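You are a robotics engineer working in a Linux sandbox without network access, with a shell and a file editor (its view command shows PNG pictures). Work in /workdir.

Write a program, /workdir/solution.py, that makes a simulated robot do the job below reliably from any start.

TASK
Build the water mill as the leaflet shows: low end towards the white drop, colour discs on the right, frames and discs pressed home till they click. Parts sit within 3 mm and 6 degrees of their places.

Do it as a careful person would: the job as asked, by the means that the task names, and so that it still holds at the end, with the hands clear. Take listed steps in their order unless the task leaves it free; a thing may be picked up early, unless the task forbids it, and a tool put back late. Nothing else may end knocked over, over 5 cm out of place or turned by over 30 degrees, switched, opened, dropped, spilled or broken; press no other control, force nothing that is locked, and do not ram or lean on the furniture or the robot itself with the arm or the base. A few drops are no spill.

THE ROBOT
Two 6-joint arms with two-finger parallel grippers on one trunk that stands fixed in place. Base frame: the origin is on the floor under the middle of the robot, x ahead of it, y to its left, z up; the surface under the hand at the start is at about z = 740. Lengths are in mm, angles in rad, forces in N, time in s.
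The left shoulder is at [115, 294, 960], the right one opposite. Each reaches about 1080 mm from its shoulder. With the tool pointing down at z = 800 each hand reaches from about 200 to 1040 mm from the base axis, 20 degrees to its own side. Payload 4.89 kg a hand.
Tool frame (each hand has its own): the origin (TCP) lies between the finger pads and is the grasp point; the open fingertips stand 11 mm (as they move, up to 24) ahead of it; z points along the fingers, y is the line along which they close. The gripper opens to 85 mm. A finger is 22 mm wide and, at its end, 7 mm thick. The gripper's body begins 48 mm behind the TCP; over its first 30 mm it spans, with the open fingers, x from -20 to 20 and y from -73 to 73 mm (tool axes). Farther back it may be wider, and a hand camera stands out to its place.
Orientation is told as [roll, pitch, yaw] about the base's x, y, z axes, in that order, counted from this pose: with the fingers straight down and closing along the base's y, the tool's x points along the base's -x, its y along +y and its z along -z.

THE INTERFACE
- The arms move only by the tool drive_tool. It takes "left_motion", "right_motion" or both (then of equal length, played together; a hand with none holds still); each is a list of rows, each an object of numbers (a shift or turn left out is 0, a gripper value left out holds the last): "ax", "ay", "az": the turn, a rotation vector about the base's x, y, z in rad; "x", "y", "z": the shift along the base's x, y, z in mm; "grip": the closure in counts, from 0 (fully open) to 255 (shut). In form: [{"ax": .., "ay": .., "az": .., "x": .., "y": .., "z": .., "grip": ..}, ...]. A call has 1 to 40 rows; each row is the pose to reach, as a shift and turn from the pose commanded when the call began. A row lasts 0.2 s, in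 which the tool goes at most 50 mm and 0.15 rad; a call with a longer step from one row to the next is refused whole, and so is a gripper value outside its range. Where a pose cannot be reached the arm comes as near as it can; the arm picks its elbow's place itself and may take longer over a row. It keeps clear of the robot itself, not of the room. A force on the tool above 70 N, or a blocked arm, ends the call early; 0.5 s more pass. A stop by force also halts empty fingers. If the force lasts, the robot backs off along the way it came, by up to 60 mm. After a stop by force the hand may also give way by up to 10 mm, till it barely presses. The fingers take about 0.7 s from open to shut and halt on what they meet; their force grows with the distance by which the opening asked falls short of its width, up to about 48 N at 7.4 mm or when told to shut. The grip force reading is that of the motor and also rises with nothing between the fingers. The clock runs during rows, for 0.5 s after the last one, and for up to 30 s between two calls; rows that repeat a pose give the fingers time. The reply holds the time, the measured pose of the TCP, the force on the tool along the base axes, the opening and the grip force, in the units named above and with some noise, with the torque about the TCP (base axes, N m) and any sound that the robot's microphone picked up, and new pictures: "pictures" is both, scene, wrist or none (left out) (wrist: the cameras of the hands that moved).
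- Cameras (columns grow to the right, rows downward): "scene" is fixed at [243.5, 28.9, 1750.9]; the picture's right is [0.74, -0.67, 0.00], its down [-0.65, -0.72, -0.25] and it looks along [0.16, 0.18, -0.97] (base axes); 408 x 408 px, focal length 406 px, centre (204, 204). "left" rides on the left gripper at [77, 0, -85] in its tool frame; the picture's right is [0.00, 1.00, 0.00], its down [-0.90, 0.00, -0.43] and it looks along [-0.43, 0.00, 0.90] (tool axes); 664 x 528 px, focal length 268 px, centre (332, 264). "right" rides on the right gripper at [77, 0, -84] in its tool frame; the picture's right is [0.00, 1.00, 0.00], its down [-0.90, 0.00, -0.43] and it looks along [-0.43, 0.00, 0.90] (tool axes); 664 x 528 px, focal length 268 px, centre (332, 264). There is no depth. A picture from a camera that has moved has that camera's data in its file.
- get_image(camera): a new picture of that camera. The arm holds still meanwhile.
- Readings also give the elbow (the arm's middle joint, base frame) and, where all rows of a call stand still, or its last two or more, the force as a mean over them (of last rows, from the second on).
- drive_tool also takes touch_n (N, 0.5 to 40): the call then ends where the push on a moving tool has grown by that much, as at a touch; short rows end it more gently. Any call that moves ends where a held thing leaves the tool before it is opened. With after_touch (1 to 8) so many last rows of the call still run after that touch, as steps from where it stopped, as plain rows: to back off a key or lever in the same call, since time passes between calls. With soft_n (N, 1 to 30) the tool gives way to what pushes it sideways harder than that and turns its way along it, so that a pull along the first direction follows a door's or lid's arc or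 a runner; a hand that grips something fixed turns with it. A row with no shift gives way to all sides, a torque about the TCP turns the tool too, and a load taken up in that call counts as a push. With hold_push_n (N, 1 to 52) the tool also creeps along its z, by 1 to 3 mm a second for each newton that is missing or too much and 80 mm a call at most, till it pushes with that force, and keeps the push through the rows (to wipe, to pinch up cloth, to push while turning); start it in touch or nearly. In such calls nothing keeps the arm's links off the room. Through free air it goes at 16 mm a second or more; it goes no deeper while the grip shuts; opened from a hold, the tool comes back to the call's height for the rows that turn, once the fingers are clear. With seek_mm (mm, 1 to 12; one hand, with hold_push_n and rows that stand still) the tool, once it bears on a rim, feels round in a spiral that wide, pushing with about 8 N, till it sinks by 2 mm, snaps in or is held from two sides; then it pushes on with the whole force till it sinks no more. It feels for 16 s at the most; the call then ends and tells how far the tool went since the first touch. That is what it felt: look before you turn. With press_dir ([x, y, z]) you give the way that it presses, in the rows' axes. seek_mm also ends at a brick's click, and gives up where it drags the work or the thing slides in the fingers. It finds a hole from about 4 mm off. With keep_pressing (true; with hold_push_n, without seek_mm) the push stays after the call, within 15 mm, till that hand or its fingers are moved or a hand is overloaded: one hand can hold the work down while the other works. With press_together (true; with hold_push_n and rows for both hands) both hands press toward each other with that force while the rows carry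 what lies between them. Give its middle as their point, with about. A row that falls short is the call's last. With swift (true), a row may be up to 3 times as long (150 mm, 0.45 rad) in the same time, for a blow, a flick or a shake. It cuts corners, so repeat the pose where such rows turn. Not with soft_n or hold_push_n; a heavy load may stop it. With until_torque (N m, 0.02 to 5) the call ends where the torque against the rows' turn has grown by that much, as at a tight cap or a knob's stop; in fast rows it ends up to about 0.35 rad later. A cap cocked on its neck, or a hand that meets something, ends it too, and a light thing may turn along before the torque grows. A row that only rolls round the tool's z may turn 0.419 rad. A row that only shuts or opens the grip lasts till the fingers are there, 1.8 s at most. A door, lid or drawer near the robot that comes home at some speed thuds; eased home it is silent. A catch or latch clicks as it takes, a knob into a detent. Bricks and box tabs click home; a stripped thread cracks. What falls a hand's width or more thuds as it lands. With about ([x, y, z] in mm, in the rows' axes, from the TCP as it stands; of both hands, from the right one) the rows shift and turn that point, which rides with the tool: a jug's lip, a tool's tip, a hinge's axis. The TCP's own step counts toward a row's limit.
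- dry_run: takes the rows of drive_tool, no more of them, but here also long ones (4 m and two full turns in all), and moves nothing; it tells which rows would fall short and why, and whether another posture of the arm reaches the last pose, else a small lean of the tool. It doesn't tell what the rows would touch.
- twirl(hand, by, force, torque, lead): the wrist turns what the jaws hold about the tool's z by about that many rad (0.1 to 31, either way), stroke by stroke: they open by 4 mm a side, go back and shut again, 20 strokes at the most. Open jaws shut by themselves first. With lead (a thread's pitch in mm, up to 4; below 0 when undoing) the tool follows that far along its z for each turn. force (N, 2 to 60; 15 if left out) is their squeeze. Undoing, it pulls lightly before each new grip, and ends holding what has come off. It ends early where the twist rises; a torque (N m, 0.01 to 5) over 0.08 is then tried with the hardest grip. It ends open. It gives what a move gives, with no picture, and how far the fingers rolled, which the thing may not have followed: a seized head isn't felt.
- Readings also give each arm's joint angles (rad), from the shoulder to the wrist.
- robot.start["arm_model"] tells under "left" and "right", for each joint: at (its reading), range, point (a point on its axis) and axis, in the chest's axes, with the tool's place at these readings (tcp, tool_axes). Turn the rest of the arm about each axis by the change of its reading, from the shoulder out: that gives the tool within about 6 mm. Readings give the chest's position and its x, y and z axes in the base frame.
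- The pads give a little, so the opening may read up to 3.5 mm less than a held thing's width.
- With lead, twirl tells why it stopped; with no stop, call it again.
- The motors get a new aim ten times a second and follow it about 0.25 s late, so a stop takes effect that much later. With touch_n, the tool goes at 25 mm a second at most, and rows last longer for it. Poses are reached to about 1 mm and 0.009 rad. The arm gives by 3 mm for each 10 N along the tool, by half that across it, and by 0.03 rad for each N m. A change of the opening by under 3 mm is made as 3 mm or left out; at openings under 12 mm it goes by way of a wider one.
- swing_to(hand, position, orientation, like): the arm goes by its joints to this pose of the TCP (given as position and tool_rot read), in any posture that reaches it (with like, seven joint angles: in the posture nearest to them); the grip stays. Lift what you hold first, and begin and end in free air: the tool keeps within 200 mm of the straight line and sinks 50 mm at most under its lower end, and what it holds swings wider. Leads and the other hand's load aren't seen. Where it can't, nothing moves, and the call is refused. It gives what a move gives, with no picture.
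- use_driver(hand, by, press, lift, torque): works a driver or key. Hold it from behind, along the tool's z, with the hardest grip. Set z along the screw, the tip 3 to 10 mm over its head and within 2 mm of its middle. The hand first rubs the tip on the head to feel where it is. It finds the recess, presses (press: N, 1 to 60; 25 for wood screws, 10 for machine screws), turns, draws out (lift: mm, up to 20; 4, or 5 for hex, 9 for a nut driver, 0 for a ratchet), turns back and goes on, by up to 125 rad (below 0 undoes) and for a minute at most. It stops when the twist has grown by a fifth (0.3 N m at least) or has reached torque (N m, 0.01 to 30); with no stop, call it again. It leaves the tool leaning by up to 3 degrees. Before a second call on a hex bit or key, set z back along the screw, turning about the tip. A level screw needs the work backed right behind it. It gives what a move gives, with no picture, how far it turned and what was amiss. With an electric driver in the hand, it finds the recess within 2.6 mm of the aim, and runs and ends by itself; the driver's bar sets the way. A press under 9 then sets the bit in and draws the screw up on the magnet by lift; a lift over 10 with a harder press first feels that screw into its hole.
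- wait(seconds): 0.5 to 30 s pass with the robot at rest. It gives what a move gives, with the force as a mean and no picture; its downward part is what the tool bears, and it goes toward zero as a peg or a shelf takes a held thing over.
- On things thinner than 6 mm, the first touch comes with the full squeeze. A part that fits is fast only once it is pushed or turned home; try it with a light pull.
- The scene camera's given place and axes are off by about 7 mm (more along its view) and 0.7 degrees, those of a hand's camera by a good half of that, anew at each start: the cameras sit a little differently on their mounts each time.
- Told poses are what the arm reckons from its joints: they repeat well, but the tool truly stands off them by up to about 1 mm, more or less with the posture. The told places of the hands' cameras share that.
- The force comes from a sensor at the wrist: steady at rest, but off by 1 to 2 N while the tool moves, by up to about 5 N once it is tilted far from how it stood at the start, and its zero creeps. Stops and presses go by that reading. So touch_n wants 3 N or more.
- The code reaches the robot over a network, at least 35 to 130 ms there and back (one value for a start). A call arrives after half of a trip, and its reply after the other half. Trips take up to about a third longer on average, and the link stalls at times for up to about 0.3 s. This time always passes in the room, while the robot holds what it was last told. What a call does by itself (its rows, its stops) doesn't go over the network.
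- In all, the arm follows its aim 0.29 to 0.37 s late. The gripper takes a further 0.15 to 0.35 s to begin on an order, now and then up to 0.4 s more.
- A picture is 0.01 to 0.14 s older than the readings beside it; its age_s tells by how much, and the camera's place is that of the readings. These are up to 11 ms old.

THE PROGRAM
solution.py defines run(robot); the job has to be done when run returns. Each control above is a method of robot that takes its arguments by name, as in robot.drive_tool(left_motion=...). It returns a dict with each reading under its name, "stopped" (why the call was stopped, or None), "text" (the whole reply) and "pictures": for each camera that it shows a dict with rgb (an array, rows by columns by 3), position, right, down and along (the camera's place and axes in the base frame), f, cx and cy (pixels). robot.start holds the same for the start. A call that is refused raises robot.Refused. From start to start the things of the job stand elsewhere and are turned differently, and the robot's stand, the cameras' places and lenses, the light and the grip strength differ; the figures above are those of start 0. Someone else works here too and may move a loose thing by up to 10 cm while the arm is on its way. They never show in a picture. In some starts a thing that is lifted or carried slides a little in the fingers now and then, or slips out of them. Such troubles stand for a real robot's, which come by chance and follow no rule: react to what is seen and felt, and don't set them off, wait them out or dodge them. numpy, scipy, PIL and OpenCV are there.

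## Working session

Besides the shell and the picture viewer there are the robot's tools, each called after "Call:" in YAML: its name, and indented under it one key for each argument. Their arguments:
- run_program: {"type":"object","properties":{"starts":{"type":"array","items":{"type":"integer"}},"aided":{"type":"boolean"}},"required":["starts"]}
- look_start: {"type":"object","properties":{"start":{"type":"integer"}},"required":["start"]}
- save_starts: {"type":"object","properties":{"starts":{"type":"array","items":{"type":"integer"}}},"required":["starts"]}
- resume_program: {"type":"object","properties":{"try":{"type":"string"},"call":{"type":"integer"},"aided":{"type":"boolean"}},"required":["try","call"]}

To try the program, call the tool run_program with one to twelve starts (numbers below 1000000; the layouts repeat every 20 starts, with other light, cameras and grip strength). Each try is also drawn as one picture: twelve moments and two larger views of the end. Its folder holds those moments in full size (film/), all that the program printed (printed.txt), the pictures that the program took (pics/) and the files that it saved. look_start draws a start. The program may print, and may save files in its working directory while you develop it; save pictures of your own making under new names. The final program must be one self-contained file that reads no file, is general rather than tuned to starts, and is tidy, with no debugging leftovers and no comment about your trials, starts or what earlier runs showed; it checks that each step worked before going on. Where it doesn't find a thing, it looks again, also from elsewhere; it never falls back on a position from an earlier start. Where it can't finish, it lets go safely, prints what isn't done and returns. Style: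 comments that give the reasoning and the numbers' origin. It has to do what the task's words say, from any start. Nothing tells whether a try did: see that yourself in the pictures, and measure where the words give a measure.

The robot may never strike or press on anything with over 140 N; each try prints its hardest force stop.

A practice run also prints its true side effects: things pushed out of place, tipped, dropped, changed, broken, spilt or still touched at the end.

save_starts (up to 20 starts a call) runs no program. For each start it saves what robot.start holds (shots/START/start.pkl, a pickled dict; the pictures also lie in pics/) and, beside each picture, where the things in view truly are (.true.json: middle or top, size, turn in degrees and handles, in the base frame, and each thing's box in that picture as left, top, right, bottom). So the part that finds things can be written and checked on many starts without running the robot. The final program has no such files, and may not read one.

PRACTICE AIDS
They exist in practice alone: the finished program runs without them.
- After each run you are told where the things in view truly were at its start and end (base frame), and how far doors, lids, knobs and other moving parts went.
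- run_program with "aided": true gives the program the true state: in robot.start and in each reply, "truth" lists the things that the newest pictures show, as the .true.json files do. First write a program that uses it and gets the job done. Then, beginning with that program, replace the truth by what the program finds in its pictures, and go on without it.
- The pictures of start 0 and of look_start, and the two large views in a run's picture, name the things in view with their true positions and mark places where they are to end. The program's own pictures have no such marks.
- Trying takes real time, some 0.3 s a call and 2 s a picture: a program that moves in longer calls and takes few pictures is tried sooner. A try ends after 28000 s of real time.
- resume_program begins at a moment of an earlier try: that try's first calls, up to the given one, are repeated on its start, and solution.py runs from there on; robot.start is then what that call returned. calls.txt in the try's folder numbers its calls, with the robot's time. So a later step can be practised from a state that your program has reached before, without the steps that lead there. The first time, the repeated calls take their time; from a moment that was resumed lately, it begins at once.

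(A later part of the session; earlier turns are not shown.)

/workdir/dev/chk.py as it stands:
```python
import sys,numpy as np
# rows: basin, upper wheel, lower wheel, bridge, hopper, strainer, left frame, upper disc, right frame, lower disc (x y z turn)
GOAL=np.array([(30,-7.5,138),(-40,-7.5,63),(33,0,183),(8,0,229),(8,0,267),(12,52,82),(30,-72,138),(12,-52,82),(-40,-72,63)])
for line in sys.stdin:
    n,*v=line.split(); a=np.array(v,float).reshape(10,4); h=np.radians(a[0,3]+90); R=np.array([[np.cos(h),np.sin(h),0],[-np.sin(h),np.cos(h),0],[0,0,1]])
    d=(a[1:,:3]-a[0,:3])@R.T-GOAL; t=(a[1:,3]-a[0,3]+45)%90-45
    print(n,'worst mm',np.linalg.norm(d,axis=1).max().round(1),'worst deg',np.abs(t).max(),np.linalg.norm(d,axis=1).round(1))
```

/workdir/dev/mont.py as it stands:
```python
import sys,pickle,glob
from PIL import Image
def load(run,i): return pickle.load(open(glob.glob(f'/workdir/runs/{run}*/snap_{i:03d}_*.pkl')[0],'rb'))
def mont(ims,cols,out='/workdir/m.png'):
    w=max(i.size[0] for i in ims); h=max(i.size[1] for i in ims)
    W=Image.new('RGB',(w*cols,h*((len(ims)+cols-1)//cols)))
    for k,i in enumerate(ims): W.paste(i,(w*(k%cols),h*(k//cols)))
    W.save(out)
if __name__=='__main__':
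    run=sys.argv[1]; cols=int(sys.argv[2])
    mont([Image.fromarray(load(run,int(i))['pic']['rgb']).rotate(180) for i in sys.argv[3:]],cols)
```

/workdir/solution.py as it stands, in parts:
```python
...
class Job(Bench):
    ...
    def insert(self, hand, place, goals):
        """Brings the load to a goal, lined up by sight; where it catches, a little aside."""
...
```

Call:
run_program:
  starts: [142,143,144,145,146,147,148,149,150,151,152,153]

```text
start 142: the program ran to its end; ended at 446 s after 265 calls; force stops 0; side effects: none; picture: runs/070_start142/film.png
truly, at the start (base frame, mm): mill basin middle [621.0, 365.0, 753.0], turned -92.0 degrees; paddle wheel middle [710.0, 70.0, 787.0], turned 94.0 degrees; paddle wheel middle [610.0, 69.0, 787.0], turned 94.0 degrees; yellow bridge middle [655.0, 560.0, 773.0], turned -3.0 degrees; orange hopper middle [512.0, 141.0, 784.0], turned -89.0 degrees; hopper strainer middle [515.0, 11.0, 763.0], turned -86.0 degrees; side frame middle [665.0, 716.0, 836.0], turned -93.0 degrees; colour disc middle [521.0, 685.0, 753.0], turned -68.0 degrees; side frame middle [662.0, 659.0, 836.0], turned -93.0 degrees; colour disc middle [516.0, 585.0, 753.0], turned -43.0 degrees; frame tray middle [613.0, 626.0, 752.0], turned -93.0 degrees; wheel tray middle [618.0, 77.0, 753.0], turned -89.0 degrees; mini oven door middle [677.0, -361.0, 1053.0], turned to -0.0 degrees (shut 0.0, open 88.0)
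truly, at the end (base frame, mm): mill basin middle [626.0, 362.0, 753.0], turned -91.0 degrees; paddle wheel middle [655.0, 354.0, 891.0], turned -2.0 degrees; paddle wheel middle [585.0, 356.0, 816.0], turned -1.0 degrees; yellow bridge middle [658.0, 362.0, 936.0], turned -92.0 degrees; orange hopper middle [633.0, 363.0, 982.0], turned 88.0 degrees; hopper strainer middle [634.0, 363.0, 1020.0], turned -92.0 degrees; side frame middle [639.0, 414.0, 835.0], turned -92.0 degrees; colour disc middle [653.0, 290.0, 891.0], turned 178.0 degrees; side frame middle [637.0, 310.0, 835.0], turned -91.0 degrees; colour disc middle [584.0, 292.0, 816.0], turned 179.0 degrees; mini oven door middle [677.0, -361.0, 1053.0], turned to -0.0 degrees (shut 0.0, open 88.0)
truly, parts that move: mini oven door turns from 0 (shut) to 88 (open) degrees: -0 at the start, -0 to -0 on the way, -0 at the end
The mill is built.

start 143: the program ran to its end; ended at 471 s after 287 calls; force stops 0; side effects: none; picture: runs/070_start143/film.png
truly, at the start (base frame, mm): mill basin middle [576.0, 363.0, 753.0], turned -92.0 degrees; paddle wheel middle [749.0, 95.0, 787.0], turned 95.0 degrees; paddle wheel middle [650.0, 92.0, 787.0], turned 95.0 degrees; yellow bridge middle [636.0, 564.0, 773.0], turned -1.0 degrees; orange hopper middle [551.0, 163.0, 784.0], turned -88.0 degrees; hopper strainer middle [556.0, 33.0, 763.0], turned -85.0 degrees; side frame middle [641.0, 720.0, 836.0], turned -91.0 degrees; colour disc middle [498.0, 686.0, 753.0], turned -66.0 degrees; side frame middle [640.0, 663.0, 836.0], turned -91.0 degrees; colour disc middle [496.0, 586.0, 753.0], turned -41.0 degrees; wheel tray middle [657.0, 101.0, 753.0], turned -88.0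 degrees; mini oven door middle [677.0, -361.0, 1053.0], turned to -0.0 degrees (shut 0.0, open 88.0)
truly, at the end (base frame, mm): mill basin middle [581.0, 364.0, 753.0], turned -93.0 degrees; paddle wheel middle [610.0, 354.0, 891.0], turned 177.0 degrees; paddle wheel middle [540.0, 358.0, 816.0], turned 177.0 degrees; yellow bridge middle [614.0, 363.0, 936.0], turned -93.0 degrees; orange hopper middle [589.0, 365.0, 982.0], turned -93.0 degrees; hopper strainer middle [589.0, 364.0, 1020.0], turned 87.0 degrees; side frame middle [596.0, 415.0, 835.0], turned -93.0 degrees; colour disc middle [607.0, 290.0, 891.0], turned 177.0 degrees; side frame middle [591.0, 311.0, 835.0], turned -93.0 degrees; colour disc middle [537.0, 294.0, 816.0], turned 177.0 degrees; mini oven door middle [677.0, -361.0, 1053.0], turned to -0.0 degrees (shut 0.0, open 88.0)
truly, parts that move: mini oven door turns from 0 (shut) to 88 (open) degrees: -0 at the start, -0 to -0 on the way, -0 at the end
Setback: the strainer is not where it was.
The mill is built.

start 144: the program ran to its end; ended at 432 s after 257 calls; force stops 0; side effects: none; picture: runs/070_start144/film.png
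truly, at the start (base frame, mm): mill basin middle [568.0, 155.0, 753.0], turned -90.0 degrees; paddle wheel middle [653.0, -107.0, 787.0], turned 93.0 degrees; paddle wheel middle [553.0, -106.0, 787.0], turned 93.0 degrees; yellow bridge middle [638.0, 340.0, 773.0], turned -1.0 degrees; orange hopper middle [456.0, -32.0, 784.0], turned -90.0 degrees; hopper strainer middle [457.0, -162.0, 763.0], turned -87.0 degrees; side frame middle [642.0, 496.0, 836.0], turned -91.0 degrees; colour disc middle [500.0, 461.0, 753.0], turned -66.0 degrees; side frame middle [641.0, 439.0, 836.0], turned -91.0 degrees; colour disc middle [498.0, 361.0, 753.0], turned -41.0 degrees; frame tray middle [594.0, 405.0, 752.0], turned -91.0 degrees; wheel tray middle [561.0, -98.0, 753.0], turned -90.0 degrees; water mill leaflet middle [921.0, 126.0, 873.0], turned -86.0 degrees
truly, at the end (base frame, mm): mill basin middle [572.0, 155.0, 753.0], turned -90.0 degrees; paddle wheel middle [602.0, 148.0, 891.0], turned 180.0 degrees; paddle wheel middle [532.0, 148.0, 816.0], turned 180.0 degrees; yellow bridge middle [605.0, 156.0, 936.0], turned -91.0 degrees; orange hopper middle [581.0, 157.0, 982.0], turned -90.0 degrees; hopper strainer middle [581.0, 156.0, 1020.0], turned -90.0 degrees; side frame middle [584.0, 207.0, 835.0], turned -90.0 degrees; colour disc middle [601.0, 84.0, 891.0], turned 180.0 degrees; side frame middle [584.0, 103.0, 835.0], turned -90.0 degrees; colour disc middle [532.0, 83.0, 816.0], turned 180.0 degrees; mini oven door middle [627.0, -561.0, 1053.0], turned to -0.0 degrees (shut 0.0, open 88.0)
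truly, parts that move: mini oven door turns from 0 (shut) to 88 (open) degrees: -0 at the start, -0 to -0 on the way, -0 at the end
The mill is built.

start 145: the program ran to its end; ended at 433 s after 269 calls; force stops 0; side effects: none; picture: runs/070_start145/film.png
truly, at the start (base frame, mm): mill basin middle [518.0, 155.0, 753.0], turned -90.0 degrees; paddle wheel middle [653.0, -107.0, 787.0], turned 96.0 degrees; paddle wheel middle [553.0, -112.0, 787.0], turned 96.0 degrees; yellow bridge middle [593.0, 359.0, 773.0], turned 4.0 degrees; orange hopper middle [453.0, -43.0, 784.0], turned -88.0 degrees; hopper strainer middle [460.0, -173.0, 763.0], turned -85.0 degrees; side frame middle [584.0, 515.0, 836.0], turned -86.0 degrees; colour disc middle [445.0, 468.0, 753.0], turned -61.0 degrees; side frame middle [588.0, 458.0, 836.0], turned -86.0 degrees; colour disc middle [452.0, 368.0, 753.0], turned -36.0 degrees; frame tray middle [544.0, 420.0, 752.0], turned -86.0 degrees; wheel tray middle [560.0, -103.0, 753.0], turned -88.0 degrees; water mill leaflet middle [866.0, 101.0, 873.0], turned -90.0 degrees
truly, at the end (base frame, mm): mill basin middle [521.0, 159.0, 753.0], turned -89.0 degrees; paddle wheel middle [551.0, 150.0, 891.0], turned 1.0 degrees; paddle wheel middle [481.0, 151.0, 816.0], turned 1.0 degrees; yellow bridge middle [554.0, 160.0, 936.0], turned -90.0 degrees; orange hopper middle [529.0, 160.0, 982.0], turned 90.0 degrees; hopper strainer middle [530.0, 160.0, 1020.0], turned -90.0 degrees; side frame middle [533.0, 211.0, 835.0], turned -90.0 degrees; colour disc middle [551.0, 86.0, 891.0], turned -179.0 degrees; side frame middle [534.0, 107.0, 835.0], turned -89.0 degrees; colour disc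 middle [482.0, 87.0, 816.0], turned -179.0 degrees; mini oven door middle [577.0, -561.0, 1053.0], turned to -0.0 degrees (shut 0.0, open 88.0)
truly, parts that move: mini oven door turns from 0 (shut) to 88 (open) degrees: -0 at the start, -0 to -0 on the way, -0 at the end
The mill is built.

start 146: the program ran to its end; ended at 446 s after 269 calls; force stops 0; side effects: none; picture: runs/070_start146/film.png
truly, at the start (base frame, mm): mill basin middle [750.0, 197.0, 753.0], turned -95.0 degrees; paddle wheel middle [895.0, -72.0, 787.0], turned 97.0 degrees; paddle wheel middle [795.0, -79.0, 787.0], turned 97.0 degrees; yellow bridge middle [779.0, 395.0, 773.0], turned 1.0 degrees; orange hopper middle [693.0, -12.0, 784.0], turned -86.0 degrees; hopper strainer middle [704.0, -142.0, 763.0], turned -83.0 degrees; side frame middle [778.0, 551.0, 836.0], turned -89.0 degrees; colour disc middle [637.0, 510.0, 753.0], turned -64.0 degrees; side frame middle [779.0, 494.0, 836.0], turned -89.0 degrees; colour disc middle [639.0, 411.0, 753.0], turned -39.0 degrees; wheel tray middle [803.0, -70.0, 753.0], turned -86.0 degrees; frame tray middle [733.0, 458.0, 752.0], turned -89.0 degrees
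truly, at the end (base frame, mm): mill basin middle [753.0, 196.0, 753.0], turned -95.0 degrees; paddle wheel middle [782.0, 185.0, 891.0], turned 175.0 degrees; paddle wheel middle [712.0, 191.0, 816.0], turned -4.0 degrees; yellow bridge middle [786.0, 193.0, 936.0], turned -94.0 degrees; orange hopper middle [762.0, 195.0, 982.0], turned -94.0 degrees; hopper strainer middle [763.0, 195.0, 1020.0], turned -94.0 degrees; side frame middle [769.0, 247.0, 835.0], turned -95.0 degrees; colour disc middle [777.0, 121.0, 891.0], turned 175.0 degrees; side frame middle [761.0, 144.0, 835.0], turned -95.0 degrees; colour disc middle [707.0, 126.0, 816.0], turned 176.0 degrees
truly, parts that move: mini oven door turns from 0 (shut) to 88 (open) degrees: -0 at the start, -0 to -0 on the way, -0 at the end
The mill is built.

start 147: the program ran to its end; ended at 436 s after 262 calls; force stops 0; side effects: none; picture: runs/070_start147/film.png
truly, at the start (base frame, mm): mill basin middle [491.0, 226.0, 753.0], turned -88.0 degrees; paddle wheel middle [538.0, -74.0, 787.0], turned 89.0 degrees; paddle wheel middle [438.0, -67.0, 787.0], turned 89.0 degrees; yellow bridge middle [528.0, 423.0, 773.0], turned -1.0 degrees; orange hopper middle [347.0, 12.0, 784.0], turned -94.0 degrees; hopper strainer middle [339.0, -118.0, 763.0], turned -91.0 degrees; side frame middle [532.0, 578.0, 836.0], turned -91.0 degrees; colour disc middle [390.0, 544.0, 753.0], turned -66.0 degrees; side frame middle [531.0, 521.0, 836.0], turned -91.0 degrees; colour disc middle [388.0, 444.0, 753.0], turned -41.0 degrees; frame tray middle [484.0, 487.0, 752.0], turned -91.0 degrees; wheel tray middle [447.0, -60.0, 753.0], turned -94.0 degrees; water mill leaflet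 middle [822.0, 122.0, 873.0], turned -90.0 degrees
truly, at the end (base frame, mm): mill basin middle [495.0, 226.0, 753.0], turned -88.0 degrees; paddle wheel middle [525.0, 219.0, 891.0], turned -178.0 degrees; paddle wheel middle [455.0, 217.0, 816.0], turned -178.0 degrees; yellow bridge middle [528.0, 228.0, 936.0], turned -88.0 degrees; orange hopper middle [504.0, 227.0, 982.0], turned -88.0 degrees; hopper strainer middle [504.0, 227.0, 1020.0], turned -88.0 degrees; side frame middle [505.0, 278.0, 835.0], turned -88.0 degrees; colour disc middle [527.0, 155.0, 891.0], turned 2.0 degrees; side frame middle [509.0, 174.0, 835.0], turned -88.0 degrees; colour disc middle [458.0, 152.0, 816.0], turned -178.0 degrees; mini oven door middle [527.0, -511.0, 1053.0], turned to -0.0 degrees (shut 0.0, open 88.0); frame tray middle [484.0, 487.0, 752.0], turned -91.0 degrees
truly, parts that move: mini oven door turns from 0 (shut) to 88 (open) degrees: -0 at the start, -0 to -0 on the way, -0 at the end
The mill is built.

start 148: the program ran to its end; ended at 431 s after 266 calls; force stops 0; side effects: none; picture: runs/070_start148/film.png
truly, at the start (base frame, mm): mill basin middle [450.0, 143.0, 753.0], turned -87.0 degrees; paddle wheel middle [566.0, -122.0, 787.0], turned 96.0 degrees; paddle wheel middle [466.0, -127.0, 787.0], turned 96.0 degrees; yellow bridge middle [564.0, 346.0, 773.0], turned 1.0 degrees; orange hopper middle [365.0, -59.0, 784.0], turned -87.0 degrees; hopper strainer middle [374.0, -189.0, 763.0], turned -84.0 degrees; side frame middle [564.0, 502.0, 836.0], turned -89.0 degrees; colour disc middle [422.0, 463.0, 753.0], turned -64.0 degrees; side frame middle [565.0, 445.0, 836.0], turned -89.0 degrees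; colour disc middle [424.0, 363.0, 753.0], turned -39.0 degrees; wheel tray middle [473.0, -119.0, 753.0], turned -87.0 degrees; water mill leaflet middle [801.0, 109.0, 873.0], turned -88.0 degrees; frame tray middle [518.0, 409.0, 752.0], turned -89.0 degrees
truly, at the end (base frame, mm): mill basin middle [453.0, 147.0, 753.0], turned -88.0 degrees; paddle wheel middle [483.0, 141.0, 891.0], turned 2.0 degrees; paddle wheel middle [413.0, 139.0, 816.0], turned -178.0 degrees; yellow bridge middle [486.0, 148.0, 936.0], turned -89.0 degrees; orange hopper middle [461.0, 148.0, 982.0], turned -89.0 degrees; hopper strainer middle [462.0, 148.0, 1020.0], turned -89.0 degrees; side frame middle [464.0, 200.0, 835.0], turned -88.0 degrees; colour disc middle [485.0, 76.0, 891.0], turned 2.0 degrees; side frame middle [467.0, 96.0, 835.0], turned -88.0 degrees; colour disc middle [415.0, 74.0, 816.0], turned -178.0 degrees; mini oven door middle [527.0, -561.0, 1053.0], turned to -0.0 degrees (shut 0.0, open 88.0); frame tray middle [518.0, 409.0, 752.0], turned -89.0 degrees
truly, parts that move: mini oven door turns from 0 (shut) to 88 (open) degrees: -0 at the start, -0 to -0 on the way, -0 at the end
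The mill is built.

start 149: the program ran to its end; ended at 430 s after 260 calls; force stops 0; side effects: none; picture: runs/070_start149/film.png
truly, at the start (base frame, mm): mill basin middle [526.0, 151.0, 753.0], turned -91.0 degrees; paddle wheel middle [586.0, -109.0, 787.0], turned 95.0 degrees; paddle wheel middle [486.0, -112.0, 787.0], turned 95.0 degrees; yellow bridge middle [566.0, 369.0, 773.0], turned 4.0 degrees; orange hopper middle [387.0, -42.0, 784.0], turned -88.0 degrees; hopper strainer middle [392.0, -172.0, 763.0], turned -85.0 degrees; side frame middle [556.0, 525.0, 836.0], turned -86.0 degrees; colour disc middle [417.0, 477.0, 753.0], turned -61.0 degrees; side frame middle [560.0, 468.0, 836.0], turned -86.0 degrees; colour disc middle [425.0, 377.0, 753.0], turned -36.0 degrees; wheel tray middle [493.0, -104.0, 753.0], turned -88.0 degrees; frame tray middle [516.0, 429.0, 752.0], turned -86.0 degrees; water mill leaflet middle [864.0, 171.0, 873.0], turned -94.0 degrees
truly, at the end (base frame, mm): mill basin middle [527.0, 152.0, 753.0], turned -91.0 degrees; paddle wheel middle [557.0, 144.0, 891.0], turned 179.0 degrees; paddle wheel middle [487.0, 145.0, 816.0], turned 179.0 degrees; yellow bridge middle [560.0, 152.0, 936.0], turned -92.0 degrees; orange hopper middle [536.0, 153.0, 982.0], turned -91.0 degrees; hopper strainer middle [536.0, 153.0, 1020.0], turned -91.0 degrees; side frame middle [540.0, 204.0, 835.0], turned -91.0 degrees; colour disc middle [555.0, 80.0, 891.0], turned 179.0 degrees; side frame middle [538.0, 100.0, 835.0], turned -91.0 degrees; colour disc middle [486.0, 80.0, 816.0], turned 179.0 degrees; mini oven door middle [577.0, -561.0, 1053.0], turned to -0.0 degrees (shut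 0.0, open 88.0); frame tray middle [516.0, 429.0, 752.0], turned -86.0 degrees
truly, parts that move: mini oven door turns from 0 (shut) to 88 (open) degrees: -0 at the start, -0 to -0 on the way, -0 at the end
The mill is built.

start 150: the program ran to its end; ended at 441 s after 260 calls; force stops 0; side effects: none; picture: runs/070_start150/film.png
truly, at the start (base frame, mm): mill basin middle [604.0, 153.0, 753.0], turned -88.0 degrees; paddle wheel middle [677.0, -124.0, 787.0], turned 89.0 degrees; paddle wheel middle [577.0, -116.0, 787.0], turned 89.0 degrees; yellow bridge middle [635.0, 351.0, 773.0], turned 0.0 degrees; orange hopper middle [486.0, -36.0, 784.0], turned -94.0 degrees; hopper strainer middle [478.0, -166.0, 763.0], turned -91.0 degrees; side frame middle [636.0, 507.0, 836.0], turned -90.0 degrees; colour disc middle [494.0, 469.0, 753.0], turned -65.0 degrees; side frame middle [636.0, 450.0, 836.0], turned -90.0 degrees; colour disc middle [495.0, 369.0, 753.0], turned -40.0 degrees; wheel tray middle [585.0, -109.0, 753.0], turned -94.0 degrees; frame tray middle [590.0, 415.0, 752.0], turned -90.0 degrees; water mill leaflet middle [956.0, 58.0, 873.0], turned -86.0 degrees
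truly, at the end (base frame, mm): mill basin middle [608.0, 155.0, 753.0], turned -88.0 degrees; paddle wheel middle [638.0, 148.0, 891.0], turned -178.0 degrees; paddle wheel middle [569.0, 146.0, 816.0], turned -178.0 degrees; yellow bridge middle [641.0, 157.0, 936.0], turned -89.0 degrees; orange hopper middle [617.0, 157.0, 982.0], turned -88.0 degrees; hopper strainer middle [618.0, 156.0, 1020.0], turned -88.0 degrees; side frame middle [619.0, 207.0, 835.0], turned -88.0 degrees; colour disc middle [640.0, 84.0, 891.0], turned -178.0 degrees; side frame middle [622.0, 103.0, 835.0], turned -88.0 degrees; colour disc middle [571.0, 82.0, 816.0], turned -178.0 degrees; mini oven door middle [677.0, -561.0, 1053.0], turned to -0.0 degrees (shut 0.0, open 88.0)
truly, parts that move: mini oven door turns from 0 (shut) to 88 (open) degrees: -0 at the start, -0 to -0 on the way, -0 at the end
The mill is built.

start 151: the program ran to its end; ended at 434 s after 264 calls; force stops 0; side effects: none; picture: runs/070_start151/film.png
truly, at the start (base frame, mm): mill basin middle [616.0, 354.0, 753.0], turned -89.0 degrees; paddle wheel middle [747.0, 70.0, 787.0], turned 88.0 degrees; paddle wheel middle [647.0, 81.0, 787.0], turned 88.0 degrees; yellow bridge middle [621.0, 555.0, 773.0], turned -2.0 degrees; orange hopper middle [558.0, 163.0, 784.0], turned -96.0 degrees; hopper strainer middle [547.0, 34.0, 763.0], turned -93.0 degrees; side frame middle [627.0, 710.0, 836.0], turned -92.0 degrees; colour disc middle [484.0, 677.0, 753.0], turned -67.0 degrees; side frame middle [626.0, 653.0, 836.0], turned -92.0 degrees; colour disc middle [482.0, 577.0, 753.0], turned -42.0 degrees; frame tray middle [578.0, 620.0, 752.0], turned -92.0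 degrees; wheel tray middle [656.0, 88.0, 753.0], turned -96.0 degrees
truly, at the end (base frame, mm): mill basin middle [619.0, 354.0, 753.0], turned -88.0 degrees; paddle wheel middle [649.0, 347.0, 891.0], turned 2.0 degrees; paddle wheel middle [579.0, 345.0, 816.0], turned 2.0 degrees; yellow bridge middle [652.0, 355.0, 936.0], turned -88.0 degrees; orange hopper middle [627.0, 355.0, 982.0], turned -88.0 degrees; hopper strainer middle [627.0, 355.0, 1020.0], turned -88.0 degrees; side frame middle [630.0, 406.0, 835.0], turned -88.0 degrees; colour disc middle [651.0, 282.0, 891.0], turned -178.0 degrees; side frame middle [633.0, 302.0, 835.0], turned -88.0 degrees; colour disc middle [581.0, 281.0, 816.0], turned -178.0 degrees; mini oven door middle [677.0, -361.0, 1053.0], turned to -0.0 degrees (shut 0.0, open 88.0)
truly, parts that move: mini oven door turns from 0 (shut) to 88 (open) degrees: -0 at the start, -0 to -0 on the way, -0 at the end
The mill is built.

start 152: the program ran to its end; ended at 503 s after 300 calls; force stops 0; side effects: none; picture: runs/070_start152/film.png
truly, at the start (base frame, mm): mill basin middle [560.0, 207.0, 753.0], turned -94.0 degrees; paddle wheel middle [583.0, -75.0, 787.0], turned 96.0 degrees; paddle wheel middle [483.0, -80.0, 787.0], turned 96.0 degrees; yellow bridge middle [582.0, 426.0, 773.0], turned 1.0 degrees; orange hopper middle [382.0, -12.0, 784.0], turned -87.0 degrees; hopper strainer middle [391.0, -142.0, 763.0], turned -84.0 degrees; side frame middle [581.0, 582.0, 836.0], turned -89.0 degrees; colour disc middle [439.0, 542.0, 753.0], turned -64.0 degrees; side frame middle [582.0, 525.0, 836.0], turned -89.0 degrees; colour disc middle [442.0, 442.0, 753.0], turned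 -39.0 degrees; wheel tray middle [490.0, -72.0, 753.0], turned -87.0 degrees; frame tray middle [536.0, 489.0, 752.0], turned -89.0 degrees; water mill leaflet middle [842.0, 141.0, 873.0], turned -100.0 degrees
truly, at the end (base frame, mm): mill basin middle [564.0, 208.0, 753.0], turned -94.0 degrees; paddle wheel middle [594.0, 199.0, 891.0], turned 176.0 degrees; paddle wheel middle [524.0, 203.0, 816.0], turned 176.0 degrees; yellow bridge middle [597.0, 206.0, 936.0], turned -94.0 degrees; orange hopper middle [572.0, 209.0, 982.0], turned 86.0 degrees; hopper strainer middle [572.0, 209.0, 1020.0], turned 86.0 degrees; side frame middle [580.0, 259.0, 835.0], turned -94.0 degrees; colour disc middle [590.0, 134.0, 891.0], turned 176.0 degrees; side frame middle [573.0, 155.0, 835.0], turned -94.0 degrees; colour disc middle [520.0, 139.0, 816.0], turned 176.0 degrees; mini oven door middle [577.0, -511.0, 1053.0], turned to -0.0 degrees (shut 0.0, open 88.0)
truly, parts that move: mini oven door turns from 0 (shut) to 88 (open) degrees: -0 at the start, -0 to -0 on the way, -0 at the end
Setback: the strainer is not where it was.
The mill is built.

start 153: the program ran to its end; ended at 445 s after 263 calls; force stops 0; side effects: none; picture: runs/070_start153/film.png
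truly, at the start (base frame, mm): mill basin middle [638.0, 358.0, 753.0], turned -83.0 degrees; paddle wheel middle [695.0, 87.0, 787.0], turned 94.0 degrees; paddle wheel middle [595.0, 86.0, 787.0], turned 94.0 degrees; yellow bridge middle [638.0, 576.0, 773.0], turned 0.0 degrees; orange hopper middle [497.0, 158.0, 784.0], turned -89.0 degrees; hopper strainer middle [501.0, 28.0, 763.0], turned -86.0 degrees; side frame middle [639.0, 732.0, 836.0], turned -90.0 degrees; colour disc middle [497.0, 694.0, 753.0], turned -65.0 degrees; side frame middle [639.0, 675.0, 836.0], turned -90.0 degrees; colour disc middle [498.0, 594.0, 753.0], turned -40.0 degrees; wheel tray middle [603.0, 94.0, 753.0], turned -89.0 degrees; frame tray middle [593.0, 640.0, 752.0], turned -90.0 degrees; mini oven door middle [677.0, -361.0, 1053.0], turned to -0.0 degrees (shut 0.0, open 88.0)
truly, at the end (base frame, mm): mill basin middle [643.0, 356.0, 753.0], turned -82.0 degrees; paddle wheel middle [673.0, 353.0, 891.0], turned -172.0 degrees; paddle wheel middle [604.0, 343.0, 816.0], turned 8.0 degrees; yellow bridge middle [675.0, 361.0, 936.0], turned -82.0 degrees; orange hopper middle [650.0, 358.0, 982.0], turned -83.0 degrees; hopper strainer middle [651.0, 358.0, 1020.0], turned -83.0 degrees; side frame middle [647.0, 409.0, 835.0], turned -82.0 degrees; colour disc middle [682.0, 289.0, 891.0], turned -172.0 degrees; side frame middle [662.0, 306.0, 835.0], turned -82.0 degrees; colour disc middle [613.0, 279.0, 816.0], turned -172.0 degrees; mini oven door middle [677.0, -361.0, 1053.0], turned to -0.0 degrees (shut 0.0, open 88.0)
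truly, parts that move: mini oven door turns from 0 (shut) to 88 (open) degrees: -0 at the start, -0 to -0 on the way, -0 at the end
The mill is built.
```

```bash
cd /workdir; python3 dev/chk.py <<'E'
142 626 362 753 -91 655 354 891 -2 585 356 816 -1 658 362 936 -92 633 363 982 88 634 363 1020 -92 639 414 835 -92 653 290 891 178 637 310 835 -91 584 292 816 179
143 581 364 753 -93 610 354 891 177 540 358 816 177 614 363 936 -93 589 365 982 -93 589 364 1020 87 596 415 835 -93 607 290 891 177 591 311 835 -93 537 294 816 177
144 572 155 753 -90 602 148 891 180 532 148 816 180 605 156 936 -91 581 157 982 -90 581 156 1020 -90 584 207 835 -90 601 84 891 180 584 103 835 -90 532 83 816 180
145 521 159 753 -89 551 150 891 1 481 151 816 1 554 160 936 -90 529 160 982 90 530 160 1020 -90 533 211 835 -90 551 86 891 -179 534 107 835 -89 482 87 816 -179
146 753 196 753 -95 782 185 891 175 712 191 816 -4 786 193 936 -94 762 195 982 -94 763 195 1020 -94 769 247 835 -95 777 121 891 175 761 144 835 -95 707 126 816 176
147 495 226 753 -88 525 219 891 -178 455 217 816 -178 528 228 936 -88 504 227 982 -88 504 227 1020 -88 505 278 835 -88 527 155 891 2 509 174 835 -88 458 152 816 -178
148 453 147 753 -88 483 141 891 2 413 139 816 -178 486 148 936 -89 461 148 982 -89 462 148 1020 -89 464 200 835 -88 485 76 891 2 467 96 835 -88 415 74 816 -178
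149 527 152 753 -91 557 144 891 179 487 145 816 179 560 152 936 -92 536 153 982 -91 536 153 1020 -91 540 204 835 -91 555 80 891 179 538 100 835 -91 486 80 816 179
150 608 155 753 -88 638 148 891 -178 569 146 816 -178 641 157 936 -89 617 157 982 -88 618 156 1020 -88 619 207 835 -88 640 84 891 -178 622 103 835 -88 571 82 816 -178
151 619 354 753 -88 649 347 891 2 579 345 816 2 652 355 936 -88 627 355 982 -88 627 355 1020 -88 630 406 835 -88 651 282 891 -178 633 302 835 -88 581 281 816 -178
152 564 208 753 -94 594 199 891 176 524 203 816 176 597 206 936 -94 572 209 982 86 572 209 1020 86 580 259 835 -94 590 134 891 176 573 155 835 -94 520 139 816 176
153 643 356 753 -82 673 353 891 -172 604 343 816 8 675 361 936 -82 650 358 982 -83 651 358 1020 -83 647 409 835 -82 682 289 891 -172 662 306 835 -82 613 279 816 -172
E
python3 - <<'E'
import sys; sys.path.insert(0,'dev')
from mont import *
mont([Image.open(f'runs/070_start{n}/film.png').crop((120,600,520,1000)) for n in range(142,154)],4)
E
cmp solution.py /tmp/solution_v70.py && cmp solution.py runs/070_start153/solution.py && echo "solution.py is the tested file"; grep -n -i -E "start [0-9]|trial|run [0-9]|debug|TODO|pickle|open\(|truth" solution.py; sed -n 1,32p solution.py
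```

```text
142 worst mm 1.8 worst deg 1.0 [0.9 1.2 1.1 1.5 1.1 0.2 1.8 0.2 1.5]
143 worst mm 1.4 worst deg 0.0 [1.1 0.9 0.7 1.4 0.4 0.4 0.6 0.9 0.3]
144 worst mm 2.2 worst deg 1.0 [0.5 0.5 1.  2.2 1.4 0.  1.4 0.  0. ]
145 worst mm 2.0 worst deg 1.0 [2.  0.2 0.4 0.9 1.3 0.9 2.  0.2 0.7]
146 worst mm 2.1 worst deg 1.0 [0.9 1.1 0.2 1.1 2.1 0.5 0.8 1.  1.8]
147 worst mm 1.2 worst deg 0.0 [0.6 0.3 0.8 1.2 1.2 0.4 0.5 0.5 0.8]
148 worst mm 1.2 worst deg 1.0 [0.5 0.9 0.2 0.7 1.2 1.  0.5 0.6 0.6]
149 worst mm 1.5 worst deg 1.0 [0.1 0.2 0.6 1.5 1.5 0.2 0.9 0.2 0.8]
150 worst mm 2.1 worst deg 1.0 [0.6 0.7 0.8 2.  2.1 0.9 0.5 0.5 0.6]
151 worst mm 1.2 worst deg 0.0 [0.6 0.3 0.2 0.7 0.7 0.9 1.2 0.5 0.6]
152 worst mm 1.6 worst deg 0.0 [0.8 0.5 0.3 1.6 1.6 0.4 1.1 0.7 0.9]
153 worst mm 1.3 worst deg 1.0 [0.8 0.4 0.8 1.3 0.9 0.7 0.7 0.2 0.4]
solution.py is the tested file
"""Builds the toy water mill in the order of its leaflet.

Every part is found by fitting a model of its edges to the pictures of a hand
camera. A held part and the place where it goes are fitted in the same picture,
so that the errors of the camera's mount and of the arm cancel. Lengths are in
mm, angles in rad unless a name or a call says degrees, and poses are 4 x 4
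matrices in the base frame.
"""
import functools
import itertools

import cv2
import numpy as np
from numpy.linalg import inv, norm
from scipy.spatial import ConvexHull, cKDTree
from scipy.spatial.transform import Rotation

UP = np.array([0.0, 0.0, 1.0])
TABLE = 740.0           # height of the table, from the robot's description
TRAY_FLOOR = TABLE + 5  # the trays' floors are 5 mm thick


class Trouble(Exception):
    """A step did not work; the message says what was seen or felt."""


# ------------------------------------------------------------------ geometry

def unit(v):
    v = np.asarray(v, float)
    return v / np.maximum(norm(v, axis=-1, keepdims=True), 1e-12)
```

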